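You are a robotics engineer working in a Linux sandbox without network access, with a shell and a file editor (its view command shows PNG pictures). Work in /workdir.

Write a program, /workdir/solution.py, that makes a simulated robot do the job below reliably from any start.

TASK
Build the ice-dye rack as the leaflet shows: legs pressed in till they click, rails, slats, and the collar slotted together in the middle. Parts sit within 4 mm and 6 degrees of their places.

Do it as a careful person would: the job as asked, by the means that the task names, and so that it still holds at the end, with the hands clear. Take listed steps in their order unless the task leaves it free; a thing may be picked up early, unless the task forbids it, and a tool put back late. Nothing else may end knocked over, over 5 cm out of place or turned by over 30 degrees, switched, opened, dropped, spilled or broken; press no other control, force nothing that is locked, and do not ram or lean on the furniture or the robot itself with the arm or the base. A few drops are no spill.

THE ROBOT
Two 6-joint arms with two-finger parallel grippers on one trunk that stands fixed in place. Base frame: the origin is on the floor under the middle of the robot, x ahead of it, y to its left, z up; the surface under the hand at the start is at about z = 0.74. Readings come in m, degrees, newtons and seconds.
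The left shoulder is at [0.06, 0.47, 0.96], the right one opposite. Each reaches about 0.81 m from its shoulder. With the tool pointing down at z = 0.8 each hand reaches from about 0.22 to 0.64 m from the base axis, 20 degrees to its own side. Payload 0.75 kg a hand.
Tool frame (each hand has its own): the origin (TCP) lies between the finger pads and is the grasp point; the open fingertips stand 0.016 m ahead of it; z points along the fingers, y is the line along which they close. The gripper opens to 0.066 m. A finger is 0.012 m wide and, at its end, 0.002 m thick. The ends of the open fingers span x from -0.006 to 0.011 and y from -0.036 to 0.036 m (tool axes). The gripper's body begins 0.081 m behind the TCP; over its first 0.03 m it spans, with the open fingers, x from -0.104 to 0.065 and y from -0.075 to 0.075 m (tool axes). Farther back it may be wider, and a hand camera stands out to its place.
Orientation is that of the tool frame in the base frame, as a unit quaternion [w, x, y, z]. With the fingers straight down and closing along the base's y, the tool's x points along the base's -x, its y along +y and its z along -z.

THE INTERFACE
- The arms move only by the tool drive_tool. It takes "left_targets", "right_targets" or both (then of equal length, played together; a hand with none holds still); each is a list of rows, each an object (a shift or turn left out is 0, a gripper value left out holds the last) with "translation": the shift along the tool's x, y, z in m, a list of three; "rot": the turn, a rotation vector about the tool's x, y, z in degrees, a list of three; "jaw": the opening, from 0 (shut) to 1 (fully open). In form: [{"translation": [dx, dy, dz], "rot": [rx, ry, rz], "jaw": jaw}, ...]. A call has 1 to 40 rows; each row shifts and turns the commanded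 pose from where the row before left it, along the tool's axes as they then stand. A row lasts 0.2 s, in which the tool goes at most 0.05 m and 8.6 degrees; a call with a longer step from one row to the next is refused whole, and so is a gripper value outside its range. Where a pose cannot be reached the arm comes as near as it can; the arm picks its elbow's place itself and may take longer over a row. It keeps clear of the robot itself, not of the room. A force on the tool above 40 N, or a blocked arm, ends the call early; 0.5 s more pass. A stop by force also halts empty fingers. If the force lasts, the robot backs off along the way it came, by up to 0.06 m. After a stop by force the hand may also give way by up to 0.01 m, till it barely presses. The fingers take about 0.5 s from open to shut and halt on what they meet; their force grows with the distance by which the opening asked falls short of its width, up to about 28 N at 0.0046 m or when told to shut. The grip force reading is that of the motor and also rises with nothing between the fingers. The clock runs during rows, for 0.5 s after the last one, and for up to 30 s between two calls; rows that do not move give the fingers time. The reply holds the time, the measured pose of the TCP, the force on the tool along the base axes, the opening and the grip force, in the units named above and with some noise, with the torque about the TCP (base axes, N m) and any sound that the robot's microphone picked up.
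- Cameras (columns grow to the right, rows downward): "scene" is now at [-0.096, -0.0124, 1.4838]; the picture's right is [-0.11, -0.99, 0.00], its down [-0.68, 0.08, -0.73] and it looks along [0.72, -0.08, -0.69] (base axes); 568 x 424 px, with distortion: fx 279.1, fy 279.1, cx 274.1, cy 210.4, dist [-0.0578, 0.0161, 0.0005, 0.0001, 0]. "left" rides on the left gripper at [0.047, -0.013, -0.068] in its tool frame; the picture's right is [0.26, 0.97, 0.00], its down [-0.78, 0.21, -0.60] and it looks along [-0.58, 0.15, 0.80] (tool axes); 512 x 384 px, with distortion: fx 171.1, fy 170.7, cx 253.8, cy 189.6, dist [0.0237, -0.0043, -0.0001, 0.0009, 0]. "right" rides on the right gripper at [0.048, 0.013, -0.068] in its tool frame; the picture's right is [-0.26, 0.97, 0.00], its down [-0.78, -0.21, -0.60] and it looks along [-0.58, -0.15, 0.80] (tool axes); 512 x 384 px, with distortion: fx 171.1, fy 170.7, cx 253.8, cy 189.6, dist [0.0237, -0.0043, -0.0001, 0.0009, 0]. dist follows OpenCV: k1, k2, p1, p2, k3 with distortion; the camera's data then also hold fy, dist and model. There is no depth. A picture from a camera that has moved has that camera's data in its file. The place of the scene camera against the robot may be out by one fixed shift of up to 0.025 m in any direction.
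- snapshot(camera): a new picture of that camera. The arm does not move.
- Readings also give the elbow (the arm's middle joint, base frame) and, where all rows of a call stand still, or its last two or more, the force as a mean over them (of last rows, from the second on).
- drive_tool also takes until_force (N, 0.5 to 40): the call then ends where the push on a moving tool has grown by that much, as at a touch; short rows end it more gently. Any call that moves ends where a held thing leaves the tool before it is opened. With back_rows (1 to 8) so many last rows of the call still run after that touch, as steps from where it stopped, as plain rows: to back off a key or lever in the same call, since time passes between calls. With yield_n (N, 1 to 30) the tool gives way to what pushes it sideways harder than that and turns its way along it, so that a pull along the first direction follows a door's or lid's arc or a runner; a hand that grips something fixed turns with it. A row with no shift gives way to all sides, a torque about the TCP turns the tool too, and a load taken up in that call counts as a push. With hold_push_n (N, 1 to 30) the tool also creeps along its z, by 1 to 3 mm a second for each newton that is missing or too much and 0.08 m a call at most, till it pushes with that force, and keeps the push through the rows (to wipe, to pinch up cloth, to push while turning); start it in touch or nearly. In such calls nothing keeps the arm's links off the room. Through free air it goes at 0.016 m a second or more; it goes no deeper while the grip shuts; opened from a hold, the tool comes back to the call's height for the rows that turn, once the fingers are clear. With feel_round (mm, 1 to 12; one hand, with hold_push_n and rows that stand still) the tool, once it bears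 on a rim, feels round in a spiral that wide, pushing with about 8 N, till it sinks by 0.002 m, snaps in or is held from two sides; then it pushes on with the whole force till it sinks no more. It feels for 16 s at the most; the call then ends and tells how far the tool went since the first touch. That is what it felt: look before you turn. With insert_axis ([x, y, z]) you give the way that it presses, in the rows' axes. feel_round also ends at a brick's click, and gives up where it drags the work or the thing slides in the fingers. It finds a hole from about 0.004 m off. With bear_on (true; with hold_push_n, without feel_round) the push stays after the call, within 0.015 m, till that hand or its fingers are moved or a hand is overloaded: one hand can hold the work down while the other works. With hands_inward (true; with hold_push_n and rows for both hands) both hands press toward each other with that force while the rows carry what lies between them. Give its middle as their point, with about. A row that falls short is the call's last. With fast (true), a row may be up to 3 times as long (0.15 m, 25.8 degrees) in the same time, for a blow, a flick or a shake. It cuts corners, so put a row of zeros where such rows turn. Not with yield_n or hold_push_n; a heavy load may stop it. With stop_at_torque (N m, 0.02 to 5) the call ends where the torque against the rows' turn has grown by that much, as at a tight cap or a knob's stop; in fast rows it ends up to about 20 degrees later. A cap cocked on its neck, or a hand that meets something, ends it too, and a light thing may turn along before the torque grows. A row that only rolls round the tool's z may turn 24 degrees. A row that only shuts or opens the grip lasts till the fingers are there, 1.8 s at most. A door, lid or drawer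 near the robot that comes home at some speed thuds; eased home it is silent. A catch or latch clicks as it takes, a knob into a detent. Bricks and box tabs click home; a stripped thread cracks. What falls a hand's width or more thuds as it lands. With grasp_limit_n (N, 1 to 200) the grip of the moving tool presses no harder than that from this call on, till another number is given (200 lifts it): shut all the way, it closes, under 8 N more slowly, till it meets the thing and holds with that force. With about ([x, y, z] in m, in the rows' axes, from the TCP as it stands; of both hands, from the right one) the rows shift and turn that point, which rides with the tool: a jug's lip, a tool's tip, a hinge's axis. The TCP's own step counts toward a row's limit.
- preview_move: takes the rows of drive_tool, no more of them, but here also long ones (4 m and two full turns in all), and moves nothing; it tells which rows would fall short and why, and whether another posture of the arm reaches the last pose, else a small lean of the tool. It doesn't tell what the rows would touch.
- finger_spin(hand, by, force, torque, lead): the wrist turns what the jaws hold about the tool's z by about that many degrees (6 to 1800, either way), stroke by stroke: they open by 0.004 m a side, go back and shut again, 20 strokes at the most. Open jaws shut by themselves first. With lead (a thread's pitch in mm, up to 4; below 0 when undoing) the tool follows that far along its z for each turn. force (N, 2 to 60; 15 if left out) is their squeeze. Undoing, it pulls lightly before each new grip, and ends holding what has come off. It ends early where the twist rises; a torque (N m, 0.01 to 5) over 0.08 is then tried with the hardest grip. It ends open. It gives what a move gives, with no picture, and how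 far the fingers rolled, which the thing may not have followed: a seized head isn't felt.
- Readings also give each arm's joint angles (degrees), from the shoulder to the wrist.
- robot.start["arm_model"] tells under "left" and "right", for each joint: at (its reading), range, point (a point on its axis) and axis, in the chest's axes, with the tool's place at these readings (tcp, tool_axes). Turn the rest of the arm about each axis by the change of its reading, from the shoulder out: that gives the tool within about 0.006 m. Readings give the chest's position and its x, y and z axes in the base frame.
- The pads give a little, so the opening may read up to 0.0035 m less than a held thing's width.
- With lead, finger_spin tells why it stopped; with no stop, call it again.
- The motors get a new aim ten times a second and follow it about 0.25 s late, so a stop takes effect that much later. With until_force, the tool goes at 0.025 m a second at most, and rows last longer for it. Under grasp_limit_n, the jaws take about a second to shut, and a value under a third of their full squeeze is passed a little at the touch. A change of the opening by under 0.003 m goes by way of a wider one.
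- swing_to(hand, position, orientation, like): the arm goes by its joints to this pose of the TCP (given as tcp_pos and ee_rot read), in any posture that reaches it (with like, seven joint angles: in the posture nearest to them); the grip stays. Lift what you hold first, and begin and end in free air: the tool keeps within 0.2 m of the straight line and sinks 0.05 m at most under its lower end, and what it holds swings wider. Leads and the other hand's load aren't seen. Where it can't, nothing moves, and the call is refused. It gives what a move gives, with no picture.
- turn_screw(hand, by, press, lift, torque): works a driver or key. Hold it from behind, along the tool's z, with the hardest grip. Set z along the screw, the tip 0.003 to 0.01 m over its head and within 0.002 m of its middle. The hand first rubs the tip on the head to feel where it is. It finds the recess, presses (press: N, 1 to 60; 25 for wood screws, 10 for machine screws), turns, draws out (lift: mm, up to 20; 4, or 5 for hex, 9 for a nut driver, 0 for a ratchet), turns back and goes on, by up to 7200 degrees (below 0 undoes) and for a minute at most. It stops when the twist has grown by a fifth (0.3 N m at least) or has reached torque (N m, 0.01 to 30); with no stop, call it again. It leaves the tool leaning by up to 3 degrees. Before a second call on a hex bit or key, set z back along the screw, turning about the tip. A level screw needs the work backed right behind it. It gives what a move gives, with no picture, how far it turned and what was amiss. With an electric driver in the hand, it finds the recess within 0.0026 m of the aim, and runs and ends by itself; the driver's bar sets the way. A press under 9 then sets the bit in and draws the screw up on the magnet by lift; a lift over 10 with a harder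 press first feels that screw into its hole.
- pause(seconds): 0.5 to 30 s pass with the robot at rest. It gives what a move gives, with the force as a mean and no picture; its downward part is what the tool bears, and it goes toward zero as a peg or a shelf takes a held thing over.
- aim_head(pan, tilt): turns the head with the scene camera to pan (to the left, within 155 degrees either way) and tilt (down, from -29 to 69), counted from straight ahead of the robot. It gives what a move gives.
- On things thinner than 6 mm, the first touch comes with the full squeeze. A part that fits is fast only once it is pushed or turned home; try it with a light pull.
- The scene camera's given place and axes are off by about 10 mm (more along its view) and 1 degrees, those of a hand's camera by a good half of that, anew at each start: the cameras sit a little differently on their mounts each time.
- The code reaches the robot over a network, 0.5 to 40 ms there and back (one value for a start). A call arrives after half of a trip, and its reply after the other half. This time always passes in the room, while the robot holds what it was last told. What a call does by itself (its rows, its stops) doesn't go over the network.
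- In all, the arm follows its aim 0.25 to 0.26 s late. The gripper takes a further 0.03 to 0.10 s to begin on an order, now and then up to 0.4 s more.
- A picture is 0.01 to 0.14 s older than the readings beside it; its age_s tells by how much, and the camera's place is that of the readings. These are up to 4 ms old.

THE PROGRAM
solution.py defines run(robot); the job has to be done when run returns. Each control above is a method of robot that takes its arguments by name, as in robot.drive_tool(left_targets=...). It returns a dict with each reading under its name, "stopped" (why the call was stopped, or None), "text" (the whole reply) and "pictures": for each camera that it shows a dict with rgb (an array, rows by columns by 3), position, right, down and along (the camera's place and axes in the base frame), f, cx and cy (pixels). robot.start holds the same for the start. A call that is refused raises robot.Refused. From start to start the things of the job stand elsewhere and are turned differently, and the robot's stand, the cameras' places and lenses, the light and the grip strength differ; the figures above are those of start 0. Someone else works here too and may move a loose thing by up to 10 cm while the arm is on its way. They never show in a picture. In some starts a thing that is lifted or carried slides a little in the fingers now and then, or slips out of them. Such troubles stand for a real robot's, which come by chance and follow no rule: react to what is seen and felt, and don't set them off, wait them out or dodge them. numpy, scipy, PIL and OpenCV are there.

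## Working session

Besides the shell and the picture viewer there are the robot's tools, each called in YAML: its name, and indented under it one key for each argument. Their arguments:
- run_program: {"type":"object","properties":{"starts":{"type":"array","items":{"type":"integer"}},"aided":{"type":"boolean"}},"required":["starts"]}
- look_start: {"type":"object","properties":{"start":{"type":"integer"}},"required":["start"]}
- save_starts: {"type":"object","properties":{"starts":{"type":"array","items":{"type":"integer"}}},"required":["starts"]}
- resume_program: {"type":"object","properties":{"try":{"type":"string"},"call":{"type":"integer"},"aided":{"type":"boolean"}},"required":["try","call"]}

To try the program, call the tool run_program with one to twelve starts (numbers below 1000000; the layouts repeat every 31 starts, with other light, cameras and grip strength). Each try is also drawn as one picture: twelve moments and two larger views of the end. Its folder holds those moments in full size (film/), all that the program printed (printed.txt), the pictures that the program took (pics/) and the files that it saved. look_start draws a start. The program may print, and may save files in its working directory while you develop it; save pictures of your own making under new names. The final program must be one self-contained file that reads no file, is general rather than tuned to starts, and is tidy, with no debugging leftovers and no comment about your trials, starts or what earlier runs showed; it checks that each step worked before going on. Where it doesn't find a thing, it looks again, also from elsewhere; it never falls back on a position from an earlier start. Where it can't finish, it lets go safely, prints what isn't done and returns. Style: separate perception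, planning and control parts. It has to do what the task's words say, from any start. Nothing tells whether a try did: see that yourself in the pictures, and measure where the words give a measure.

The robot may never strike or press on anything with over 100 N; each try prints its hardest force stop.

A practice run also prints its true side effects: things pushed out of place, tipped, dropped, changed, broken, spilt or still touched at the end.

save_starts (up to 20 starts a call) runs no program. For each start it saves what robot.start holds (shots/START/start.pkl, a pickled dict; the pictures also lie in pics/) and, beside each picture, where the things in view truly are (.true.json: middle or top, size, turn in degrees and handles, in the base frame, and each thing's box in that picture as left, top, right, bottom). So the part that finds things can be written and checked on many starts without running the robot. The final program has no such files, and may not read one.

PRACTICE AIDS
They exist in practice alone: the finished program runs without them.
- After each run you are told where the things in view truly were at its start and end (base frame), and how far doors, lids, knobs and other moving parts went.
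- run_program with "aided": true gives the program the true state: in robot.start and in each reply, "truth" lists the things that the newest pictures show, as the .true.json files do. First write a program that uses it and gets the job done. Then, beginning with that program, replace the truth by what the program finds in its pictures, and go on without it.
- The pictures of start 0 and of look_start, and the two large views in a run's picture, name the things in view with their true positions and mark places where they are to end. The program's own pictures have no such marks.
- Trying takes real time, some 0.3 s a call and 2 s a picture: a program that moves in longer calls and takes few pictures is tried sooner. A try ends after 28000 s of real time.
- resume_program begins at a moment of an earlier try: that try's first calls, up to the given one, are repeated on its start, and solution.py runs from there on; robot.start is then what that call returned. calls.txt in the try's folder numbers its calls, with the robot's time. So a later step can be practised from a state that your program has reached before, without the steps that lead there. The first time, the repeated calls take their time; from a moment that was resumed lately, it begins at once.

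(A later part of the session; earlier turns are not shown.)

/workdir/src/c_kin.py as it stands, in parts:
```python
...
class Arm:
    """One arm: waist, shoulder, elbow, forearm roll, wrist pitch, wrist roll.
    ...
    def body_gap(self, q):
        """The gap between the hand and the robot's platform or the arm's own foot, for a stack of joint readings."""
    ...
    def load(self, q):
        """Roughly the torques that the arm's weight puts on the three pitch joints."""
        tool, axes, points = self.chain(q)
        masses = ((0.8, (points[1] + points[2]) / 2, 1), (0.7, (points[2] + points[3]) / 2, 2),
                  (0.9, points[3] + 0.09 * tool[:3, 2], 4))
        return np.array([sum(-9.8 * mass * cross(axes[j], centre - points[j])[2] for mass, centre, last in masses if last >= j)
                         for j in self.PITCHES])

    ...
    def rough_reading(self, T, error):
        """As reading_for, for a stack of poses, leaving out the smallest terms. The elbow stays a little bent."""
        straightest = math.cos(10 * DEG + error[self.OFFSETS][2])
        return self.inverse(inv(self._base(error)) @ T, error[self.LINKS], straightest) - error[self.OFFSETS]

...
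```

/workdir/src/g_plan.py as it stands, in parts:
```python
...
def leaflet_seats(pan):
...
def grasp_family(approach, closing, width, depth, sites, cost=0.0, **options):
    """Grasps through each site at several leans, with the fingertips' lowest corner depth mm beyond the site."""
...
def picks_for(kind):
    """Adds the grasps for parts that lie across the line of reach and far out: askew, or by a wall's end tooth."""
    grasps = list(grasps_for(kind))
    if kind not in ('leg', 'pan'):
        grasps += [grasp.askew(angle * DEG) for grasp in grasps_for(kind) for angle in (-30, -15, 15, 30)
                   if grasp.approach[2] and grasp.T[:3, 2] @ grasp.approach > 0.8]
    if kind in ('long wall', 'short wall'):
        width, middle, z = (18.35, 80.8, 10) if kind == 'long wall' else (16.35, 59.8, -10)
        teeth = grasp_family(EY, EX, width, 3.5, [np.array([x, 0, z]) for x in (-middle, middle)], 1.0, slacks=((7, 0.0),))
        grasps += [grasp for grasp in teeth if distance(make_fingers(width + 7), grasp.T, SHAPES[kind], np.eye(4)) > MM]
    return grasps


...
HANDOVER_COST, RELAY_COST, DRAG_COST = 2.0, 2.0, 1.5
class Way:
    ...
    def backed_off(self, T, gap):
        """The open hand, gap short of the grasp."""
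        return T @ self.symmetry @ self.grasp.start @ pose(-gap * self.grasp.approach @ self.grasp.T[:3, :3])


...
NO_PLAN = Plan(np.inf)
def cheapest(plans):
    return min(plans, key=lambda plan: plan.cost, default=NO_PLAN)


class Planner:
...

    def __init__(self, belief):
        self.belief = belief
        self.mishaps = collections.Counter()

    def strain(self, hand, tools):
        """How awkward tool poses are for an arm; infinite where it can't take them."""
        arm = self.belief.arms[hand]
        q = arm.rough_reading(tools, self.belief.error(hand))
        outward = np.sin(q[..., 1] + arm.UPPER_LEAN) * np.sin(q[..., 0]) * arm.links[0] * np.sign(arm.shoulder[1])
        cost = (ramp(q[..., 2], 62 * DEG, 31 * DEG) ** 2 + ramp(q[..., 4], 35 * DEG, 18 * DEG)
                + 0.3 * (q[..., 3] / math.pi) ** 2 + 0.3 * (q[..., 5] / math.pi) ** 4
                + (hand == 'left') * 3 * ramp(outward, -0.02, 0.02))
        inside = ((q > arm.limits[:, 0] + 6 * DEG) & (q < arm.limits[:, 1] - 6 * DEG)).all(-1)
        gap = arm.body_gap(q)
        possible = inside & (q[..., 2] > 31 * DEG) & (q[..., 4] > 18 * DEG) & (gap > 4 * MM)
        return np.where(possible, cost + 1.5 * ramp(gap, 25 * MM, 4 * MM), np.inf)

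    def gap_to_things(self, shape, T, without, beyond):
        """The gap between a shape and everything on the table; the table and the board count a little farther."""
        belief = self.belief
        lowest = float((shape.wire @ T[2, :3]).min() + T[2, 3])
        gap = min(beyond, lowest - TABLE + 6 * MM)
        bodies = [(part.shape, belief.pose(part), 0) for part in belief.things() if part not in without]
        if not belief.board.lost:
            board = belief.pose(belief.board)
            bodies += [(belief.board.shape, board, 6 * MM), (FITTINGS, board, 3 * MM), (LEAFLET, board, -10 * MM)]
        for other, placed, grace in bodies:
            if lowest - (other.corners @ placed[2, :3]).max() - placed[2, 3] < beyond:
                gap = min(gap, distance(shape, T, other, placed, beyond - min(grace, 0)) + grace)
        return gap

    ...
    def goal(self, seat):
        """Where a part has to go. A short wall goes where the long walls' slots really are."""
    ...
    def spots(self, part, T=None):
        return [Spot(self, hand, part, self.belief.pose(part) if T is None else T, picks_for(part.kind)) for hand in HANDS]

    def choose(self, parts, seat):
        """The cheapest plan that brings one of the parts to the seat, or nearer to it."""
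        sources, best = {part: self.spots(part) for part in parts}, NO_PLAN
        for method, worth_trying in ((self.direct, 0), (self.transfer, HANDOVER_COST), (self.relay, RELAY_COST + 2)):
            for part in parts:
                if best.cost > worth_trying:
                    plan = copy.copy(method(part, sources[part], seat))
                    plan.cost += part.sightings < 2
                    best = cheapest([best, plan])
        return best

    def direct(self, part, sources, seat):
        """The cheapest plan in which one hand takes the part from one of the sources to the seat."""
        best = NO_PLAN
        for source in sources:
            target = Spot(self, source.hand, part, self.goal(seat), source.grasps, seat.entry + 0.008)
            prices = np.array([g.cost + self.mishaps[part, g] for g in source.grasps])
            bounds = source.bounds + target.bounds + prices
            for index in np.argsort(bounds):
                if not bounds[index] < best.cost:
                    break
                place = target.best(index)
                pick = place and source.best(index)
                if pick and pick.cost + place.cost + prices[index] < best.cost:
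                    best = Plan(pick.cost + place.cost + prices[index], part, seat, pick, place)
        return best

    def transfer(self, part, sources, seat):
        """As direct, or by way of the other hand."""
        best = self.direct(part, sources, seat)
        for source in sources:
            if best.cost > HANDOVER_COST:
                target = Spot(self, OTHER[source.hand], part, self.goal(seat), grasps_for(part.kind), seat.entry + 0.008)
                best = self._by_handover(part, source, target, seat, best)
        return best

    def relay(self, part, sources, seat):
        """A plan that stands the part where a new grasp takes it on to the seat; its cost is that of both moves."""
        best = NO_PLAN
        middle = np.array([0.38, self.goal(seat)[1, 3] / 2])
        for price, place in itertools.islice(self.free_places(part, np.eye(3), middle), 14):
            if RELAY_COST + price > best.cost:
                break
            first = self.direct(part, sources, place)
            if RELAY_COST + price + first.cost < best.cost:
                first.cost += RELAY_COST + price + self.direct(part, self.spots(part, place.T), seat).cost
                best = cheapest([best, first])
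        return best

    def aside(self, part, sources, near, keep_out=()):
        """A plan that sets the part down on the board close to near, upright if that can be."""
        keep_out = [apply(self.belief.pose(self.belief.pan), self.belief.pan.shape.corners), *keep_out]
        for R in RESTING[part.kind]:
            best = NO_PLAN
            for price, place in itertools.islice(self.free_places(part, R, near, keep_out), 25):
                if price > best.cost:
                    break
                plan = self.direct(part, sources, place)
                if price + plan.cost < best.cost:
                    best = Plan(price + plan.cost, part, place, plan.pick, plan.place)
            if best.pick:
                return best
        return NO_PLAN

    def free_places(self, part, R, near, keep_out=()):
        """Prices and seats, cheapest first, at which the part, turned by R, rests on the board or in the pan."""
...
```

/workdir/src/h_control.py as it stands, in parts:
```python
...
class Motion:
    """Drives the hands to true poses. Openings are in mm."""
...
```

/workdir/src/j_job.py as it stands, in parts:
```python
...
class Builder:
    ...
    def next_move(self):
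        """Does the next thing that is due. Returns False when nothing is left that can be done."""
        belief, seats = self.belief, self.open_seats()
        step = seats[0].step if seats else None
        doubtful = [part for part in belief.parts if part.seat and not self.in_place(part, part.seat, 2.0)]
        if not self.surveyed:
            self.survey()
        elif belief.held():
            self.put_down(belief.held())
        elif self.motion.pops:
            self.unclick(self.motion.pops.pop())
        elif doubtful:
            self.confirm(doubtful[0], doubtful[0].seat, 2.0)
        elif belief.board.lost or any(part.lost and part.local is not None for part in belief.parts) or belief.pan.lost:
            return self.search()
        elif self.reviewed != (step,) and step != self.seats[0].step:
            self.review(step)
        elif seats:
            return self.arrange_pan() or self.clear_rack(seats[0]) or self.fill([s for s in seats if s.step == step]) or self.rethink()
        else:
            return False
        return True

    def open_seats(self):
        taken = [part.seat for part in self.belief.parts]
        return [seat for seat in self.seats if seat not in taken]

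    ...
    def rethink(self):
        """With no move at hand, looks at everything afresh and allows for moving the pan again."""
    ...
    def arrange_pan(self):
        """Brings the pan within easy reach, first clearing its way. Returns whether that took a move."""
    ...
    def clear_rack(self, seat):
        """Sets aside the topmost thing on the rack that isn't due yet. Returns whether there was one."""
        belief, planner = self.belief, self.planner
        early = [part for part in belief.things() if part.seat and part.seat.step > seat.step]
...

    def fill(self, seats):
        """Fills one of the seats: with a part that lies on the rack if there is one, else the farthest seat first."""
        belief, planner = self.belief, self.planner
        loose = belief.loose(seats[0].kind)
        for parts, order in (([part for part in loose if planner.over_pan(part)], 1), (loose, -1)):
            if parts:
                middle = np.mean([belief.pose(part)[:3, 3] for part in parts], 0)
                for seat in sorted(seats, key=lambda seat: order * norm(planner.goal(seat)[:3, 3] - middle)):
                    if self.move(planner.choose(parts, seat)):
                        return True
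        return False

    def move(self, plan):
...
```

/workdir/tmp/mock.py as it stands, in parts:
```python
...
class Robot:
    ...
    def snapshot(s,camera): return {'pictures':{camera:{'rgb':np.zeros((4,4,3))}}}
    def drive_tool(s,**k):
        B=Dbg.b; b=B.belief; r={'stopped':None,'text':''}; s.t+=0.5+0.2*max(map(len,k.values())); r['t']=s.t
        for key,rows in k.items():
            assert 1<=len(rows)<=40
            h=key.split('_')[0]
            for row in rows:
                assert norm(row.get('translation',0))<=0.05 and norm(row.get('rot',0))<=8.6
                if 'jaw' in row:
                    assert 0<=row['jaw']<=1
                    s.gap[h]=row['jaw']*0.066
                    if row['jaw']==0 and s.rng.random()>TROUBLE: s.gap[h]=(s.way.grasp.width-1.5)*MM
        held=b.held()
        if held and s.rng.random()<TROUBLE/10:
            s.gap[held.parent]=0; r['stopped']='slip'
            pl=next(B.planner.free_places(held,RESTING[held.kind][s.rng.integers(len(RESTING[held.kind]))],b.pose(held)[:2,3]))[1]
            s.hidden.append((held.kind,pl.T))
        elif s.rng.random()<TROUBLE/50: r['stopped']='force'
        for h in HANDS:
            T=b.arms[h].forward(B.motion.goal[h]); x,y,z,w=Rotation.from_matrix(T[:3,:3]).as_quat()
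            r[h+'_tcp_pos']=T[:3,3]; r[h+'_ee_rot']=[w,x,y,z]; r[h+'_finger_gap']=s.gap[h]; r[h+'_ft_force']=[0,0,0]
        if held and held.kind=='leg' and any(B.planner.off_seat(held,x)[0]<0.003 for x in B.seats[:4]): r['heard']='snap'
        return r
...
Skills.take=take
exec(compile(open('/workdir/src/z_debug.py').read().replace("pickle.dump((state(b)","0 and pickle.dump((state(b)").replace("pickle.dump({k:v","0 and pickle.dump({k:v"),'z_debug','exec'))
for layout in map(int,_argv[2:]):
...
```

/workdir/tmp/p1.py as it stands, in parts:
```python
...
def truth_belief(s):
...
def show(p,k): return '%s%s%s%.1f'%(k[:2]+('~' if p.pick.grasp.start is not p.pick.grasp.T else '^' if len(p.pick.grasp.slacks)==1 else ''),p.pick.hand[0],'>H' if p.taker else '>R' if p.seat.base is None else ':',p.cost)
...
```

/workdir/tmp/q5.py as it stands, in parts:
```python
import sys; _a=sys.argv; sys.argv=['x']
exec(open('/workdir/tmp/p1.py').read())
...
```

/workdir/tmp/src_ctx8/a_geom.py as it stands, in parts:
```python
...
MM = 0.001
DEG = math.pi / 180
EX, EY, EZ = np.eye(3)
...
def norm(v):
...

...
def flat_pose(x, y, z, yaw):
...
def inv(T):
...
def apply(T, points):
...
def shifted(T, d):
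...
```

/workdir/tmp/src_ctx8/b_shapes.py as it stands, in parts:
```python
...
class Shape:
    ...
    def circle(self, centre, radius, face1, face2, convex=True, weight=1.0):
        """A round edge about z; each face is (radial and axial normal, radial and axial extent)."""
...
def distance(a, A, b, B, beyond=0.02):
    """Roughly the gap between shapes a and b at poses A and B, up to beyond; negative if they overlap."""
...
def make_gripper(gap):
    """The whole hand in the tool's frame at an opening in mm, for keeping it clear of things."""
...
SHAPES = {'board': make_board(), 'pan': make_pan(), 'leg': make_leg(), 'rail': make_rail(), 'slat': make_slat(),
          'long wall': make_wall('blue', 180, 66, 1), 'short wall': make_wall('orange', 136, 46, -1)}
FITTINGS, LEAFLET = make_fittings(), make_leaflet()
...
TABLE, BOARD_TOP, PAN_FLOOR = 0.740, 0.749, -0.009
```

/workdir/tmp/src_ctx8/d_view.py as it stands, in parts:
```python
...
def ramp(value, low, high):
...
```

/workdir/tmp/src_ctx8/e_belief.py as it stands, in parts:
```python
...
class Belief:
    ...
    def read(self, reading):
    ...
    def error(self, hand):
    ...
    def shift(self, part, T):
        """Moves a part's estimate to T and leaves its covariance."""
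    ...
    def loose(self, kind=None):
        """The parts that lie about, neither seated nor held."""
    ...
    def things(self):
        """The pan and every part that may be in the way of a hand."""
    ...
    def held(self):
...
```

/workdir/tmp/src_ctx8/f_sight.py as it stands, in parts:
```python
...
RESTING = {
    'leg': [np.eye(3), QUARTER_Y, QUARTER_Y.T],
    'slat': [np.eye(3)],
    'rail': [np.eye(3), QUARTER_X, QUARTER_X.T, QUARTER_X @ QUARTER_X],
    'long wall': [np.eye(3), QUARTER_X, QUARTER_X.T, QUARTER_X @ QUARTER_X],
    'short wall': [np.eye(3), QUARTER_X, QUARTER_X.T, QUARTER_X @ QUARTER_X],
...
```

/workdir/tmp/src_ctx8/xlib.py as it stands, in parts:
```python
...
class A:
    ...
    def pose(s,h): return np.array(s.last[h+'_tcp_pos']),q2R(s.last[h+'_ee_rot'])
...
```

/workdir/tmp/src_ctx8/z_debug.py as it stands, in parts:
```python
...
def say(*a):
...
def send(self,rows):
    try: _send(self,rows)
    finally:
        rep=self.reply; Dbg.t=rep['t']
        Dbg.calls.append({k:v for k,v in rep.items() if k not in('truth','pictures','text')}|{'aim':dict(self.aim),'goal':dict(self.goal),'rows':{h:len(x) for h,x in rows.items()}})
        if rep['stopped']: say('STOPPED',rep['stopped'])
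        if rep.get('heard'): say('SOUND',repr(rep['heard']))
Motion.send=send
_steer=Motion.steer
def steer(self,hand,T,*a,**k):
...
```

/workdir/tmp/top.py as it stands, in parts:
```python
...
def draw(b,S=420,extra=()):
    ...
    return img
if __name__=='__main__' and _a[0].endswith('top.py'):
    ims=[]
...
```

```bash
cd /workdir; sed -n 150,300p src/b_shapes.py; grep -n "def distance" -A28 src/b_shapes.py
```

```text
    floor, pitch, notch = 3.0, 36.0, 6.4
    spans = [(2 * pitch + notch, 2 * pitch + notch + 13.8)] + [(k * pitch + notch, (k + 1) * pitch - notch) for k in (1, 0)]
    spans += [(-b, -a) for a, b in reversed(spans)]
    teeth = [tooth(a, b, floor, 11) for a, b in spans]
    shape.prism([(-118, -11), (118, -11), (118, floor)] + sum(teeth, []) + [(-118, floor)], 18)
    shape.box((-118, -9, -11), (118, 9, floor))
    for profile in teeth:
        shape.slab([(x, z - 2 * (z == floor)) for x, z in profile], 18)
    for x in (-105, 105):
        shape.circle((x, 0, floor), 4.7, (0, 1, 4, 0), (-1, 0, 0, -14))
        shape.circle((x, 0, -11), 4.7, (0, -1, 4, 0), (-1, 0, 0, 14))
    return shape.finish()


def make_wall(colour, length, slot_at, up):
    """A collar wall whose two slots open upward (up = 1) or downward (up = -1)."""
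    shape = Shape(colour, (length, 10, 40))
    end, floor, slot = length / 2, -0.3, 5.65
    spans = [(slot_at + slot, end), (slot - slot_at, slot_at - slot), (-end, -slot_at - slot)]
    teeth = [tooth(a, b, floor, 20) for a, b in spans]
    shape.prism([(x * up, z * up) for x, z in [(-end, -20), (end, -20)] + sum(teeth, [])[1:-1]], 10)
    shape.slab([(x, z * up) for x in (-end, end) for z in (-20, floor)], 10)
    for profile in teeth:
        shape.slab([(x, (z - 2 * (z == floor)) * up) for x, z in profile], 10)
    return shape.finish()


def make_slat():
    shape = Shape('white', (180, 12, 12))
    for out, reach, run, span in rectangle_sides(89.8, 5.8):
        middle = out * reach + EZ * 6
        shape.line(middle - run * span, middle + run * span, EZ, out, -out * 12, -EZ * 12)
    shape.box((-90, -6, -6), (90, 6, 6))
    return shape.finish()


def make_leg():
    shape = Shape('dark', (18, 18, 65))
    low, shoulder, top = -32.5, 20.2, 32.5
    radius, foot, bevel, peg, tip, taper = 9.0, 7.0, 2.1, 3.9, 3.0, 1.8
    shape.tube(0, 0, low, foot, low + bevel, radius)
    shape.tube(0, 0, low + bevel, radius, shoulder, radius)
    shape.tube(0, 0, shoulder, peg, top - taper, peg)
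    shape.tube(0, 0, top - taper, peg, top, tip)
    foot_cone, tip_cone = (bevel, foot - radius), (taper, peg - tip)
    shape.circle((0, 0, low), foot, (0, -1, -foot, 0), foot_cone + (radius - foot, bevel))
    shape.circle((0, 0, low + bevel), radius, (1, 0, 0, 40), foot_cone + (foot - radius, -bevel))
    shape.circle((0, 0, shoulder), radius, (0, 1, peg - radius, 0), (1, 0, 0, -40))
    shape.circle((0, 0, top - taper), peg, (1, 0, 0, -10), tip_cone + (tip - peg, taper))
    shape.circle((0, 0, top), tip, (0, 1, -2 * tip, 0), tip_cone + (peg - tip, -taper))
    return shape.finish()


def make_pan():
    shape = Shape('plain', (270, 200, 24), grain=5.0)
    top, floor, rim, wall, corner, outer, inner = 10.4, -9.0, 12.0, 2.4, 16.0, 13.4, 9.3
    for x, y in itertools.product((-105, 105), (-68, 68)):
        shape.tube(x, y, floor, outer, top, outer)
        shape.circle((x, y, top), outer, (0, 1, inner - outer, 0), (1, 0, 0, floor - top))
        shape.circle((x, y, top), inner, (0, 1, outer - inner, 0), (-1, 0, 0, floor - top))
    for out, reach, run, span in rectangle_sides(134.7, 99.8):
        a, b = out * reach - run * (span - corner), out * reach + run * (span - corner)
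        drop = EZ * (-12 - rim)
        shape.line(a + EZ * rim, b + EZ * rim, EZ, out, -out * wall, drop, weight=0.3)
        shape.line(a + EZ * rim - out * wall, b + EZ * rim - out * wall, EZ, -out, out * wall, drop, weight=0.3)
        shape.box(a - run * corner * 0.7 - EZ * 12, b + run * corner * 0.7 - out * wall + EZ * rim)
    shape.box((-131, -96, -12), (131, 96, floor))
    return shape.finish()


def rectangle_sides(hx, hy):
    return (EX, hx, EY, hy), (-EX, hx, EY, hy), (EY, hy, EX, hx), (-EY, hy, EX, hx)


def make_board():
    """The work board; z = 0 is its top."""
    shape = Shape('grey', (340, 820, 18), grain=8.0)
    for out, reach, run, span in rectangle_sides(170, 410):
        a, b = out * reach - run * span, out * reach + run * span
        shape.line(a, b, EZ, out, -out * 50, -EZ * 9, weight=0.2)
        shape.line(a - EZ * 9, b - EZ * 9, -EZ, out, -out * 50, EZ * 9, weight=0.2)
    shape.box((-170, -410, -9), (170, 410, 0))
    return shape.finish()


def make_fittings():
    """The leg rings and the slat rests, in the board's frame."""
    shape = Shape('grey', (340, 820, 12), grain=8.0)
    for x, y in itertools.product((30, 105), (-185, -245)):
        shape.box((x - 12, y - 12, 0), (x + 12, y + 12, 6))
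    for x in (2, 117):
        shape.box((x - 3, 165, 0), (x + 3, 385, 6))
    return shape.finish()


def make_leaflet():
    """The leaflet and its stand, in the board's frame."""
    shape = Shape('white', (140, 426, 280), grain=12.0)
    shape.slab([(192, -9), (330, -9), (330, 270), (317, 270)], 426)
    return shape.finish()


FINGER = np.array([[(-0.4, 0, 16), (9.8, 0, 16), (9.5, 2.1, 16), (0, 2.1, 16)],
                   [(-17.2, 4.6, -30), (18.1, 4.9, -30), (18.6, 22.1, -30), (-17, 22.1, -30)]])


@functools.lru_cache(maxsize=None)
def make_fingers(gap):
    """The two fingers in the tool's frame at an opening in mm, as the hand's own camera sees them."""
    shape = Shape('dark', (40, 60, 100))
    for side in (1, -1):
        def placed(points):
            return (np.array(points, float) + EY * gap / 2) * (1, side, 1)

        tip, root = placed(FINGER)
        normals = [unit(cross(root[i] - tip[i], root[(i + 1) % 4] - tip[i])) for i in range(4)]
        normals = [n * np.sign(n @ (root[i] - root.mean(0))) for i, n in enumerate(normals)]
        for i in range(4):
            shape.line(tip[i], root[i], normals[i - 1], normals[i], EZ * 0, EZ * 0, weight=1.0 * (i < 3))
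            shape.line(tip[i], tip[(i + 1) % 4], EZ, normals[i], EZ * 0, EZ * 0)
        shape.solid(np.vstack([tip, root]))
        shape.solid(np.vstack([root, placed([(x, y, z) for x, z in ((-23, -51), (-23, -75), (13, -62)) for y in (6, 40)])]))
        shape.solid(placed([(23 + 8 * math.cos(a), y, 8 * math.sin(a) - 51.5)
                            for a in np.arange(10) * math.pi / 5 for y in (7.8, 23.6)]))
    return shape.finish()


@functools.lru_cache(maxsize=None)
def make_gripper(gap):
    """The whole hand in the tool's frame at an opening in mm, for keeping it clear of things."""
    shape = Shape('dark', (170, 150, 250), grain=6.0)
    for side in (1, -1):
        knuckle = [(x, y, z) for x in (-25, 27) for y in (5, 31) for z in (-40, -82)]
        shape.solid((np.vstack([FINGER.reshape(-1, 3), (-6, 0, 16), (-6, 2, 16)]) + EY * gap / 2) * (1, side, 1))
        shape.solid((np.vstack([FINGER[1], knuckle]) + EY * gap / 2) * (1, side, 1))
    shape.box((-36, -75, -135), (36, 75, -81))
    shape.slab([(-30, -81), (-65, -81), (-106, -105), (-106, -150), (-30, -150)], 84)
    shape.box((30, -28, -110), (66, 28, -62))
    shape.box((-38, -42, -240), (38, 42, -135))
    return shape.finish()


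SHAPES = {'board': make_board(), 'pan': make_pan(), 'leg': make_leg(), 'rail': make_rail(), 'slat': make_slat(),
          'long wall': make_wall('blue', 180, 66, 1), 'short wall': make_wall('orange', 136, 46, -1)}
FITTINGS, LEAFLET = make_fittings(), make_leaflet()
COUNTS = {'board': 1, 'pan': 1, 'rail': 2, 'long wall': 2, 'short wall': 2, 'slat': 5, 'leg': 4}
SPARES = {'leg': 2, 'slat': 2, 'long wall': 1, 'short wall': 1}
TABLE, BOARD_TOP, PAN_FLOOR = 0.740, 0.749, -0.009
125:def distance(a, A, b, B, beyond=0.02):
126-    """Roughly the gap between shapes a and b at poses A and B, up to beyond; negative if they overlap."""
127-    gap = beyond
128-    if norm(A[:3, 3] - B[:3, 3]) < a.radius + b.radius + beyond:
129-        for one, other, T in ((a, b, inv(B) @ A), (b, a, inv(A) @ B)):
130-            points = apply(T, one.wire)
131-            points = points[((points > other.low - beyond) & (points < other.high + beyond)).all(1)]
132-            if len(points):
133-                gap = min(gap, float(other.clearance(points).min()))
134-    return gap
135-
136-
137-def coincide(shape, A, B):
138-    """Whether two parts of one shape would have to pass through each other."""
139-    core = np.linspace(-0.8, 0.8, 17)[:, None] * shape.half * (shape.half == shape.half.max())
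140-    return shape.clearance(apply(inv(A) @ B, core)).min() < 0.3 * shape.half.min()
141-
142-
143-def tooth(x0, x1, z0, z1, chamfer=2.1):
144-    """A chamfered tooth's profile from its right foot to its left foot."""
145-    return [(x1, z0), (x1, z1 - chamfer), (x1 - chamfer, z1), (x0 + chamfer, z1), (x0, z1 - chamfer), (x0, z0)]
146-
147-
148-def make_rail():
149-    shape = Shape('green', (236, 18, 22))
150-    floor, pitch, notch = 3.0, 36.0, 6.4
151-    spans = [(2 * pitch + notch, 2 * pitch + notch + 13.8)] + [(k * pitch + notch, (k + 1) * pitch - notch) for k in (1, 0)]
152-    spans += [(-b, -a) for a, b in reversed(spans)]
153-    teeth = [tooth(a, b, floor, 11) for a, b in spans]
```

```bash
cd /workdir; grep -n "RESTING\b.*=" -A5 src/f_sight.py | head -12; grep -n "QUARTER_X.*=" src/*.py | head -2; cat > tmp/q6.py <<'EOF'
import sys; _a=sys.argv; sys.argv=['x']
exec(open('/workdir/tmp/p1.py').read())
np.set_printoptions(precision=1,suppress=True)
b=truth_belief(2); pl=Planner(b); p=min(b.loose('leg'),key=lambda p:norm(b.pose(p)[:2,3]-(0.664,-0.068)))
sp=pl.spots(p)[1]; arm=b.arms['right']; print(arm.shoulder*1000,arm.links*1000,arm.limits.T/DEG)
q=arm.rough_reading(sp.tools,b.error('right'))
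for i in (0,6):
    k=q[i,:,2].argmax(); print(q[i,k]/DEG, sp.tools[i,k,:3,3]*1000)
EOF
python3 tmp/q6.py
```

```text
7:RESTING = {
8-    'leg': [np.eye(3), QUARTER_Y, QUARTER_Y.T],
9-    'slat': [np.eye(3)],
10-    'rail': [np.eye(3), QUARTER_X, QUARTER_X.T, QUARTER_X @ QUARTER_X],
11-    'long wall': [np.eye(3), QUARTER_X, QUARTER_X.T, QUARTER_X @ QUARTER_X],
12-    'short wall': [np.eye(3), QUARTER_X, QUARTER_X.T, QUARTER_X @ QUARTER_X],
src/f_sight.py:6:QUARTER_X, QUARTER_Y = rot(EX * math.pi / 2), rot(EY * math.pi / 2)
[  60.1 -470.1  959.9] [305.8 300.  199.7] [[-175. -104.    2. -175. -105. -175.]
 [ 175.   70.  178.  175.  126.  175.]]
[ 32.3  65.5  42.8  10.3  27.2 -13.9] [662.  -69.6 794.4]
[ 32.3  64.9  44.6  10.8  26.1 165.5] [659.8 -71.4 791.6]
```

```bash
cd /workdir; cat > tmp/ed.py <<'EOF'
def sub(f,a,b):
    f='/workdir/src/'+f; s=open(f).read(); assert s.count(a)==1,(f,a[:60],s.count(a)); open(f,'w').write(s.replace(a,b))
EOF
python3 - <<'EOF'
exec(open('/workdir/tmp/ed.py').read())
f='g_plan.py'
sub(f,'''        width, middle, z = (18.35, 80.8, 10) if kind == 'long wall' else (16.35, 59.8, -10)
        teeth = grasp_family(EY, EX, width, 3.5, [np.array([x, 0, z]) for x in (-middle, middle)], 1.0, slacks=((7, 0.0),))
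''','''        width, middle, up = (18.35, 80.8, 1) if kind == 'long wall' else (16.35, 59.8, -1)
        sites = [np.array([x, 0, z * up]) for x in (-middle, middle) for z in (10, 14, 17)]
        teeth = grasp_family(EY, EX, width, 3.5, sites, 1.0, slacks=((7, 0.0),))
''')
sub(f,'''    def __init__(self, belief):
        self.belief = belief
        self.mishaps = collections.Counter()
''','''    def __init__(self, belief, gone=(), filled=()):
        """It can suppose that some parts are gone, and that some seats are filled."""
        self.belief, self.gone, self.filled = belief, gone, filled
        self.mishaps = collections.Counter()
''')
sub(f,'''        inside = ((q > arm.limits[:, 0] + 6 * DEG) & (q < arm.limits[:, 1] - 6 * DEG)).all(-1)
        gap = arm.body_gap(q)
        possible = inside & (q[..., 2] > 31 * DEG) & (q[..., 4] > 18 * DEG) & (gap > 4 * MM)
        return np.where(possible, cost + 1.5 * ramp(gap, 25 * MM, 4 * MM), np.inf)
''','''        leeway, gap = np.minimum(q - arm.limits[:, 0], arm.limits[:, 1] - q).min(-1), arm.body_gap(q)
        possible = (q[..., 2] > 31 * DEG) & (q[..., 4] > 18 * DEG) & (leeway > 1.5 * DEG) & (gap > 4 * MM)
        return np.where(possible, cost + 1.5 * ramp(leeway, 7 * DEG, 1.5 * DEG) + 1.5 * ramp(gap, 25 * MM, 4 * MM), np.inf)
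''')
sub(f,'''        bodies = [(part.shape, belief.pose(part), 0) for part in belief.things() if part not in without]
''','''        bodies = [(part.shape, belief.pose(part), 0) for part in belief.things() if part not in (*without, *self.gone)]
        bodies += [(SHAPES[seat.kind], self.goal(seat), 0) for seat in self.filled]
''')
sub(f,'''        sources, best = {part: self.spots(part) for part in parts}, NO_PLAN
        for method, worth_trying in ((self.direct, 0), (self.transfer, HANDOVER_COST), (self.relay, RELAY_COST + 2)):
            for part in parts:
                if best.cost > worth_trying:
                    plan = copy.copy(method(part, sources[part], seat))
                    plan.cost += part.sightings < 2
                    best = cheapest([best, plan])
        return best
''','''        sources, best = {part: self.spots(part) for part in parts}, NO_PLAN
        for method, worth_trying in ((self.direct, 0), (self.transfer, HANDOVER_COST), (self.relay, RELAY_COST + 2), (self.fetch, 9)):
            for part in parts:
                if best.cost > worth_trying:
                    plan = copy.copy(method(part, sources[part], seat))
                    plan.cost += (part.sightings < 2) + 2 * self.covered(part)
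                    best = cheapest([best, plan])
        return best

    def covered(self, part):
        """Whether another loose part lies on this one."""
        T = self.belief.pose(part)
        return any(distance(part.shape, shifted(T, EZ * 0.01), other.shape, self.belief.pose(other)) < -2 * MM
                   for other in self.belief.loose() if self.belief.pose(other)[2, 3] > T[2, 3] + 3 * MM)

    def easiest_pick(self, part):
        """A clear way to take a part, or None."""
        options = [(spot.bounds[i] + spot.grasps[i].cost, spot, i) for spot in self.spots(part) for i in np.flatnonzero(np.isfinite(spot.bounds))]
        return next(filter(None, (spot.best(i) for _, spot, i in sorted(options, key=lambda option: option[0]))), None)

    def make_room(self, part):
        """A plan that takes away a loose part that keeps the hands from this one."""
        belief = self.belief
        others = [other for other in belief.loose() if other is not part]
        way = Planner(belief, gone=others).easiest_pick(part)
        if not way:
            return NO_PLAN
        hand, T = make_gripper(round(way.opening)), way.backed_off(belief.pose(part), 0)
        return cheapest(self.aside(other, self.spots(other), belief.pose(other)[:2, 3], [apply(T, hand.wire)])
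                        for other in others if distance(hand, T, other.shape, belief.pose(other)) < 5 * MM)

    def shut_in(self, seats):
        """The loose parts that no hand could take any more once the seats before theirs are filled."""
        loose = self.belief.loose()
        steps = {seat.kind: seat.step for seat in seats}
        return [part for part in loose if part.kind in steps and not
                Planner(self.belief, loose, [seat for seat in seats if seat.step < steps[part.kind]]).easiest_pick(part)]
''')
sub(f,'''    def relay(self, part, sources, seat):
        """A plan that stands the part where a new grasp takes it on to the seat; its cost is that of both moves."""
        best = NO_PLAN
        middle = np.array([0.38, self.goal(seat)[1, 3] / 2])
        for price, place in itertools.islice(self.free_places(part, np.eye(3), middle), 14):
            if RELAY_COST + price > best.cost:
                break
            first = self.direct(part, sources, place)
            if RELAY_COST + price + first.cost < best.cost:
                first.cost += RELAY_COST + price + self.direct(part, self.spots(part, place.T), seat).cost
                best = cheapest([best, first])
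        return best
''','''    def relay(self, part, sources, seat):
        """A plan that stands the part where a new grasp takes it on to the seat; its cost is that of both moves."""
        return self._by_way_of(self.free_places(part, np.eye(3), (0.38, self.goal(seat)[1, 3] / 2)), part, sources, seat, self.direct)

    def fetch(self, part, sources, seat):
        """As relay, but the part may come to lie on any side, and go on by way of both hands."""
        near = 0.40, math.copysign(0.28, self.belief.pose(part)[1, 3])
        return cheapest(self._by_way_of(self.free_places(part, R, near), part, sources, seat, self.transfer) for R in RESTING[part.kind])

    def _by_way_of(self, places, part, sources, seat, onward):
        best = NO_PLAN
        for price, place in itertools.islice(places, 14):
            if RELAY_COST + price > best.cost:
                break
            first = self.direct(part, sources, place)
            if RELAY_COST + price + first.cost + (onward == self.transfer) * HANDOVER_COST < best.cost:
                first.cost += RELAY_COST + price + onward(part, self.spots(part, place.T), seat).cost
                best = cheapest([best, first])
        return best
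''')
f='j_job.py'
sub(f,'''            return self.arrange_pan() or self.clear_rack(seats[0]) or self.fill([s for s in seats if s.step == step]) or self.rethink()
''','''            return (self.arrange_pan() or self.clear_rack(seats[0]) or self.free_shut_in(seats)
                    or self.fill([seat for seat in seats if seat.step == step]) or self.rethink())
''')
sub(f,'''    def fill(self, seats):
''','''    def free_shut_in(self, seats):
        """Fetches a part that the growing rack would shut in. Returns whether there was one."""
        belief, planner = self.belief, self.planner
        for part in planner.shut_in(seats):
            if self.move(planner.aside(part, planner.spots(part), (0.38, math.copysign(0.33, belief.pose(part)[1, 3])))):
                return True
        return False

    def fill(self, seats):
''')
sub(f,'''                    if self.move(planner.choose(parts, seat)):
                        return True
        return False
''','''                    if self.move(planner.choose(parts, seat)):
                        return True
        return any(self.move(planner.make_room(part)) for part in loose)
''')
EOF
cat > tmp/p2.py <<'EOF'
# offline: the Builder's own choice of moves on true layouts, moves done by magic
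import sys; _a=sys.argv; sys.argv=['x']
exec(open('/workdir/tmp/p1.py').read())
class Magic(Builder):
    def __init__(s,b):
        s.belief=b; s.planner=Planner(b); s.seats=leaflet_seats(b.pan); s.surveyed=True; s.pan_moves=0; s.pan_goal=None; s.out=[]; s.skills=s; s.worst=0
    def move(s,plan):
        if plan.pick:
            s.out.append(show(plan,plan.part.kind)); s.belief.shift(plan.part,s.planner.goal(plan.seat))
            if plan.seat.base: plan.part.seat=plan.seat
        return bool(plan.pick)
    def drag_pan(s,plan): s.out.append('drag%s'%((plan.seat.T-s.belief.pose(s.belief.pan))[:2,3]*1000)); s.belief.shift(s.belief.pan,plan.seat.T)
    def inspect(s,p): pass
    def step(s):
        seats=s.open_seats()
        return s.arrange_pan() or s.clear_rack(seats[0]) or s.free_shut_in(seats) or s.fill([x for x in seats if x.step==seats[0].step])
    def go(s,until=99):
        for _ in range(40):
            if not s.open_seats() or s.open_seats()[0].step>=until: return True
            if not s.step():
                k=s.open_seats()[0].kind; s.out.append('FAIL %s %s'%(k,[s.belief.pose(p)[:3,3]*1000 for p in s.belief.loose(k)])); return False
        s.out.append('LOOP')
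if _a[0].endswith('p2.py'):
    for n in map(int,_a[1:]):
        t=time.time(); m=Magic(truth_belief(n)); m.go()
        print(n,len(m.out),' '.join(o for o in m.out if not re.fullmatch(r'...:[01]\.\d',o)),'| %.0fs'%(time.time()-t),flush=True)
EOF
timeout 550 python3 tmp/p2.py 0 2 3 5 6 11 13 19 20 26 28 21
```

```text
0 15 sll>H3.2 sll:3.2 FAIL short wall [array([ 708., -293.,  749.])] | 5s
2 17 ler>R4.5 ler>H8.2 sl~l:3.0 lor>H3.1 shr>R3.3 | 9s
3 18 lor>R1.2 ler>R0.5 drag[-100.    0.] sll:2.7 | 4s
5 17 lor>R1.1 drag[-60.   0.] ler>H7.1 | 3s
6 18 drag[-80.   0.] sll>H3.2 sll>H3.4 sll>H3.5 sll>R3.1 sl~r>R8.0 sh~r:1.6 | 6s
11 17 ler>R0.6 drag[-100.    0.] sll:2.5 FAIL short wall [array([ 657., -340.,  745.])] | 8s
13 17 ler>R0.4 drag[-40.  60.] sll:2.2 sh^r>H6.4 | 4s
19 17 drag[-100.    0.] ler>R4.0 sll>H3.1 sll:2.2 | 6s
20 16 ler>R3.3 sll:2.2 sll:3.7 sh~r:2.4 | 10s
26 20 ral>R0.2 lor>R0.2 ler>R0.5 ler>R0.4 drag[-100.   15.] sh^r>H6.4 | 5s
28 17 ler>R0.2 drag[-100.  -15.] sh^r>H6.3 | 4s
21 15 sll:2.1 slr:3.3 sll>H3.4 sll>H3.7 | 5s
```

```bash
cd /workdir; python3 tmp/q5.py "[(0,'short wall',(0.7,-0.29)),(11,'short wall',(0.7,-0.29)),(26,'short wall',(0.7,-0.29))]" | cut -c1-150;  cat > tmp/q6.py <<'EOF'
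import sys; _a=sys.argv; sys.argv=['x']
exec(open('/workdir/tmp/p1.py').read())
for g in picks_for('short wall'):
    if len(g.slacks)==1 and g.T[0,3]>0: print(g.T[:3,3]*1000,g.T[:3,2]*100,g.T[:3,0]*100,round(g.cost,1))
for s in (0,11,13,26,28):
    for f in glob.glob(f'/workdir/shots/{s}/pics/*scene*.true.json'):
        for t in json.load(open(f))['things'] if isinstance(json.load(open(f)),dict) else json.load(open(f)):
            if 'short' in t['name']: print(s,t)
EOF
python3 tmp/q6.py 2>&1 | cut -c1-400
```

```text
== 0 short wall [ 0.71 -0.29  0.75]
right [-59.8  -15.36 -10.44] lean 30 cost 1.2 1.2 {'table': 6}
right [ 59.8  -15.36 -10.44] lean 30 cost 1.6 None {'table': 6, 'leaf': 7, 'short wall5': -4}
== 11 short wall [ 0.66 -0.34  0.74]
right [-36.56 -15.38   0.  ] lean 45 cost 1.7 2.5 {'table': 2, 'board': 1, 'short wall5': 6}
right [-30.85 -15.86   0.  ] lean 30 cost 1.0 1.8 {'table': 2, 'board': 1, 'short wall5': 6}
right [-25.96 -15.04   0.  ] lean 15 cost 1.5 2.1 {'table': 2, 'board': 2, 'short wall5': 7}
right [-12.56 -15.38   0.  ] lean 45 cost 1.8 2.6 {'table': 2, 'board': 2, 'short wall5': 6}
right [ -6.85 -15.86   0.  ] lean 30 cost 1.4 1.7 {'table': 2, 'board': 4, 'short wall5': 8}
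right [ 17.15 -15.86   0.  ] lean 30 cost 2.0 2.2 {'table': 2, 'board': 5}
right [-59.8  -14.54 -12.17] lean 15 cost 0.0 0.1 {'table': 2, 'short wall5': 11}
right [-59.8  -15.36 -10.44] lean 30 cost 0.5 None {'table': 2, 'short wall5': -6, 'leg14': 8}
right [-59.8  -14.54 -15.17] lean 15 cost 0.0 0.1 {'table': 2, 'short wall5': 11}
right [ 59.8  -15.36 -10.44] lean 30 cost 0.0 None {'table': 2, 'leaf': -9}
== 26 short wall [ 0.66 -0.37  0.74]
right [-59.8  -14.54 -12.17] lean 15 cost 0.0 0.1 {'table': 2}
right [-59.8  -15.36 -10.44] lean 30 cost 0.6 0.7 {'table': 2}
right [-59.8  -14.54 -15.17] lean 15 cost 0.1 0.2 {'table': 2}
right [ 59.8  -14.54 -12.17] lean 15 cost 0.6 None {'table': 2, 'leaf': 3}
right [ 59.8  -15.36 -10.44] lean 30 cost 0.2 0.6 {'table': 2, 'leg15': 6}
right [ 59.8  -14.54 -15.17] lean 15 cost 0.9 None {'table': 2, 'leaf': 1}
[ 60. -14. -16.] [ 0. 97. 26.] [  0. -26.  97.] 1.6
[ 60. -13. -20.] [ 0. 87. 50.] [  0. -50.  87.] 1.8
[ 60. -12. -25.] [ 0. 71. 71.] [  0. -71.  71.] 2.1
[ 60. -15. -12.] [  0.  97. -26.] [ 0. 26. 97.] 1.6
[ 60. -12. -16.] [  0. 100.   0.] [  0.   0. 100.] 1.5
[ 60. -14. -20.] [ 0. 97. 26.] [  0. -26.  97.] 1.6
[ 60. -13. -24.] [ 0. 87. 50.] [  0. -50.  87.] 1.8
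[ 60. -12. -29.] [ 0. 71. 71.] [  0. -71.  71.] 2.1
[ 60. -15. -10.] [  0.  87. -50.] [ 0. 50. 87.] 1.8
[ 60. -15. -15.] [  0.  97. -26.] [ 0. 26. 97.] 1.6
[ 60. -12. -19.] [  0. 100.   0.] [  0.   0. 100.] 1.6
[ 60. -14. -23.] [ 0. 97. 26.] [  0. -26.  97.] 1.6
[ 60. -13. -27.] [ 0. 87. 50.] [  0. -50.  87.] 1.8
[ 60. -12. -32.] [ 0. 71. 71.] [  0. -71.  71.] 2.2
0 {'name': 'short collar wall', 'centre': [0.569, -0.274, 0.769], 'size': [0.136, 0.01, 0.04], 'yaw': 177.0, 'tilt': 0, 'foot_top_z': [0.749, 0.789], 'box': [319, 199, 330, 234]}
0 {'name': 'short collar wall', 'centre': [0.708, -0.293, 0.749], 'size': [0.136, 0.01, 0.04], 'yaw': -76.0, 'tilt': 103, 'foot_top_z': [0.74, 0.759], 'box': [311, 188, 337, 200]}
11 {'name': 'short collar wall', 'centre': [0.657, -0.34, 0.745], 'size': [0.136, 0.01, 0.04], 'yaw': -97.0, 'tilt': 90, 'foot_top_z': [0.74, 0.75], 'box': [381, 112, 424, 129]}
11 {'name': 'short collar wall', 'centre': [0.518, -0.4, 0.769], 'size': [0.136, 0.01, 0.04], 'yaw': -180.0, 'tilt': 0, 'foot_top_z': [0.749, 0.789], 'box': [425, 128, 441, 171]}
13 {'name': 'short collar wall', 'centre': [0.617, -0.383, 0.769], 'size': [0.136, 0.01, 0.04], 'yaw': -175.0, 'tilt': 0, 'foot_top_z': [0.749, 0.789], 'box': [322, 171, 340, 201]}
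13 {'name': 'short collar wall', 'centre': [0.436, -0.529, 0.745], 'size': [0.136, 0.01, 0.04], 'yaw': 169.0, 'tilt': 90, 'foot_top_z': [0.74, 0.75], 'box': [375, 204, 397, 236]}
26 {'name': 'short collar wall', 'centre': [0.52, -0.266, 0.769], 'size': [0.136, 0.01, 0.04], 'yaw': 85.0, 'tilt': 0, 'foot_top_z': [0.749, 0.789], 'box': [304, 226, 339, 236]}
26 {'name': 'short collar wall', 'centre': [0.658, -0.369, 0.745], 'size': [0.136, 0.01, 0.04], 'yaw': -91.0, 'tilt': 90, 'foot_top_z': [0.74, 0.75], 'box': [319, 205, 351, 214]}
28 {'name': 'short collar wall', 'centre': [0.495, -0.317, 0.769], 'size': [0.136, 0.01, 0.04], 'yaw': -149.0, 'tilt': 0, 'foot_top_z': [0.749, 0.789], 'box': [368, 162, 406, 201]}
28 {'name': 'short collar wall', 'centre': [0.664, -0.284, 0.745], 'size': [0.136, 0.01, 0.04], 'yaw': -83.0, 'tilt': 90, 'foot_top_z': [0.74, 0.75], 'box': [342, 142, 384, 155]}
```

```bash
cd /workdir; python3 - <<'EOF'
exec(open('/workdir/tmp/ed.py').read())
f='g_plan.py'
sub(f,"for z in (10, 14, 17)]","for z in (10, 14, 17, 21)]")
s=open('/workdir/src/g_plan.py').read()
a=s.index("    def relay(self"); b=s.index("    def aside(self")
s=s[:a]+'''    def relay(self, part, sources, seat, method=None):
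        """A plan that stands the part where a new grasp takes it on to the seat; its cost is that of both moves."""
        places = self.free_places(part, np.eye(3), (0.38, self.goal(seat)[1, 3] / 2))
        return self._by_way_of(places, part, sources, seat, method or self.direct, self.direct)

    def detour(self, part, sources, seat):
        """As relay, but the part changes hands on the way there, or is laid down on any side and changes hands later."""
        near = 0.40, math.copysign(0.28, self.belief.pose(part)[1, 3])
        laid = [self._by_way_of(self.free_places(part, R, near), part, sources, seat, self.direct, self.transfer) for R in RESTING[part.kind]]
        return cheapest(laid + [self.relay(part, sources, seat, self.transfer)])

    def _by_way_of(self, places, part, sources, seat, there, onward):
        best, least = NO_PLAN, RELAY_COST + HANDOVER_COST * (self.transfer in (there, onward))
        for price, place in itertools.islice(places, 14):
            if least + 2 * price > best.cost - 1.5 * (least > RELAY_COST):
                break
            first = there(part, sources, place)
            if RELAY_COST + price + first.cost < best.cost:
                first.cost += RELAY_COST + price + onward(part, self.spots(part, place.T), seat).cost
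                best = cheapest([best, first])
        return best

'''+s[b:]
s=s.replace("(self.fetch, 9)","(self.detour, 9)")
open('/workdir/src/g_plan.py','w').write(s)
EOF
timeout 550 python3 tmp/p2.py 0 2  11 13 26 28 
```

```text
0 16 sll>H3.2 sll:3.2 sh^r>H11.1 sh~r:3.2 | 6s
2 17 ler>R4.5 ler>H8.2 sl~l:3.0 lor>H3.1 shr>R3.3 | 9s
11 18 ler>R0.6 drag[-100.    0.] sll:2.5 sh^r>H8.3 | 11s
13 17 ler>R0.4 drag[-40.  60.] sll:2.2 sh^r>H6.4 | 4s
26 20 ral>R0.2 lor>R0.2 ler>R0.5 ler>R0.4 drag[-100.   15.] sh^r>H6.4 | 5s
28 17 ler>R0.2 drag[-100.  -15.] sh^r>H6.3 | 4s
```

```bash
cd /workdir; cat > tmp/p3.py <<'EOF'
# coverage: one part of the due kind dropped at random
import sys; _b=sys.argv; sys.argv=['x']
exec(open('/workdir/tmp/p2.py').read().split("if _a[0]")[0])
exec(open('/workdir/tmp/top.py').read().split("\n",2)[2].split("if __name__")[0])
seed,N=int(_b[1]),int(_b[2]); rng=np.random.default_rng(seed); stats=collections.Counter(); ims=[]
kinds=_b[3].split(',') if len(_b)>3 else ['leg','rail','slat','long wall','short wall']
for n in range(N):
    layout=int(rng.integers(31)); kind=kinds[n%len(kinds)]
    m=Magic(truth_belief(layout)); b=m.belief
    while len([s for s in m.open_seats() if s.kind==kind])>1 or m.open_seats()[0].kind!=kind:
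        if not m.step(): break
    p=b.loose(kind)[0]; B=b.pose(b.board); pan=b.pose(b.pan)
    for _ in range(500):
        ri=int(rng.integers(len(RESTING[kind]))) if 'wall' not in kind else int(rng.integers(1,3)); R=RESTING[kind][ri]; h=(np.abs(R)@p.shape.half)[2]
        x,y=rng.uniform(0.27,0.64),rng.uniform(-0.5,0.42)
        inpan=(np.abs(apply(inv(pan),(x,y,pan[2,3])))<b.pan.shape.half).all()
        onb=(np.abs(apply(inv(B),(x,y,0))[:2])<b.board.shape.half[:2]).all()
        T=flat_pose(x,y,(pan[2,3]+PAN_FLOOR if inpan else BOARD_TOP if onb else TABLE)+h+0.0005,rng.uniform(0,6.28))@pose(R=R)
        if x>B[0,3]-0.19 and min([distance(p.shape,T,q.shape,b.pose(q)) for q in b.things() if q is not p]+[distance(p.shape,T,s,B) for s in (FITTINGS,LEAFLET,b.board.shape)])>0: break
    b.shift(p,T); im=draw(b,330); cv2.circle(im,(int((0.52-y)*330),int((0.86-x)*330)),9,(0,0,255),1); m.out=[]; t=time.time()
    ok=m.go(m.open_seats()[0].step+1); stats[kind,bool(ok)]+=1
    if not ok or len(m.out)>2 or time.time()-t>15: print(n,layout,kind,ri,'inpan' if inpan else '',T[:3,3]*1000,m.out,'%.0fs'%(time.time()-t),flush=True)
    if not ok: cv2.putText(im,str(n),(5,20),0,0.7,(0,0,255),2); ims.append(im)
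print(sorted(stats.items()))
if ims:
    while len(ims)%3: ims.append(ims[0]*0+255)
    cv2.imwrite(f'/workdir/tmp/cov{seed}.png',np.vstack([np.hstack(ims[i:i+3]) for i in range(0,len(ims),3)]))
EOF
(timeout 560 python3 tmp/p3.py 1 100 > tmp/p3a.out 2>&1 &) ; timeout 560 python3 tmp/p3.py 2 100 > tmp/p3b.out 2>&1; sleep 5; cut -c1-170 tmp/p3a.out tmp/p3b.out
```

```text
17 20 slat 0 inpan [411. -37. 758.] ['FAIL slat [array([411., -37., 758.])]'] 45s
19 11 short wall 1 inpan [408. -61. 758.] ['FAIL short wall [array([408., -61., 758.])]'] 7s
24 17 short wall 2 inpan [401.  -0. 758.] ['FAIL short wall [array([401.,  -0., 758.])]'] 8s
27 12 slat 0 inpan [384. -28. 758.] ['FAIL slat [array([384., -28., 758.])]'] 22s
84 8 short wall 2  [ 575. -127.  754.] ['FAIL short wall [array([ 575., -127.,  754.])]'] 3s
[(('leg', True), 20), (('long wall', True), 20), (('rail', True), 20), (('short wall', False), 3), (('short wall', True), 17), (('slat', False), 2), (('slat', True), 18)]
4 4 short wall 1 inpan [451.  71. 758.] ['FAIL short wall [array([451.,  71., 758.])]'] 8s
6 3 rail 2  [606. 117. 758.] ['FAIL rail [array([606., 117., 758.])]'] 3s
23 27 long wall 1 inpan [461. -63. 758.] ['FAIL long wall [array([461., -63., 758.])]'] 9s
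30 16 leg 1  [628.  44. 758.] ['sll>R4.9', 'sll>R3.3', 'lel:2.4'] 2s
36 2 rail 1  [456. -70. 758.] ['FAIL rail [array([456., -70., 758.])]'] 3s
39 22 short wall 2 inpan [403. -80. 758.] ['FAIL short wall [array([403., -80., 758.])]'] 9s
46 26 rail 1  [612. -91. 758.] ['FAIL rail [array([612., -91., 758.])]'] 3s
51 18 rail 3  [618. -32. 760.] ['FAIL rail [array([618., -32., 760.])]'] 3s
53 8 long wall 2 inpan [371. -40. 758.] ['FAIL long wall [array([371., -40., 758.])]'] 12s
75 26 leg 2  [562. -96. 758.] ['FAIL leg [array([562., -96., 758.])]'] 2s
78 22 long wall 2 inpan [426.  49. 758.] ['FAIL long wall [array([426.,  49., 758.])]'] 9s
80 15 leg 2  [590.  62. 758.] ['FAIL leg [array([590.,  62., 758.])]'] 2s
89 0 short wall 2 inpan [455. -17. 758.] ['FAIL short wall [array([455., -17., 758.])]'] 10s
98 17 long wall 1 inpan [426.  -2. 758.] ['FAIL long wall [array([426.,  -2., 758.])]'] 10s
[(('leg', False), 2), (('leg', True), 18), (('long wall', False), 4), (('long wall', True), 16), (('rail', False), 4), (('rail', True), 16), (('short wall', False), 3), (
```

```bash
cd /workdir
python3 - <<'EOF'
s=open('/workdir/tmp/mock.py').read()
s=s.replace("    def drive_tool(s,**k):","    def swing_to(s,hand,position,orientation,like): assert len(like)==7; return s.drive_tool(**{hand+'_targets':[{}]})\n    def drive_tool(s,**k):")
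s=s.replace("r[h+'_ft_force']=[0,0,0]","r[h+'_ft_force']=[0,0,0]; r[h+'_joint angles']=[0]*7")
open('/workdir/tmp/mock.py','w').write(s)
s=open('/workdir/src/z_debug.py').read()
s=s.replace("""_steer=Motion.steer""","""_anchor=Motion.anchor
def anchor(self,hand):
    r=self.reply; was=hand in self.adrift; d=(self.goal[hand]-self.belief.q[hand])/DEG; _anchor(self,hand)
    if self.reply is not r or was: say('ANCHOR',hand,'adrift' if was else d,'refused' if self.reply is r else '')
Motion.anchor=anchor
_steer=Motion.steer""")
s=s.replace("'goal':dict(self.goal),","'goal':dict(self.goal),'side':dict(self.side),'trim':dict(self.trim),'held':bool(self.belief.held()),")
s=s.replace("        if rep.get('heard')","        if any('out of reach' in k for k in rep): say('STOPPED',rep['text'][:200].replace('\\n',' '),[v for k,v in rep.items() if 'out of reach' in k])\n        if rep.get('heard')")
s=s.replace("CAP=950","CAP=1100")
open('/workdir/src/z_debug.py','w').write(s)
EOF
(timeout 500 python3 tmp/mock.py 0.1 11 2 > tmp/mk1.out 2>&1 &); timeout 500 python3 tmp/mock.py 0.0 0 6 19 2>&1 | tail -12; sleep 3; tail -12 tmp/mk1.out; ./mk.sh src/z_debug.py
```

```text
0 The rack is built.
   sim 590 s, cpu 11 s
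6 The rack is built.
   sim 602 s, cpu 12 s
19 The rack is built.
   sim 583 s, cpu 16 s
11 The rack is built.
   sim 791 s, cpu 19 s
2 
```

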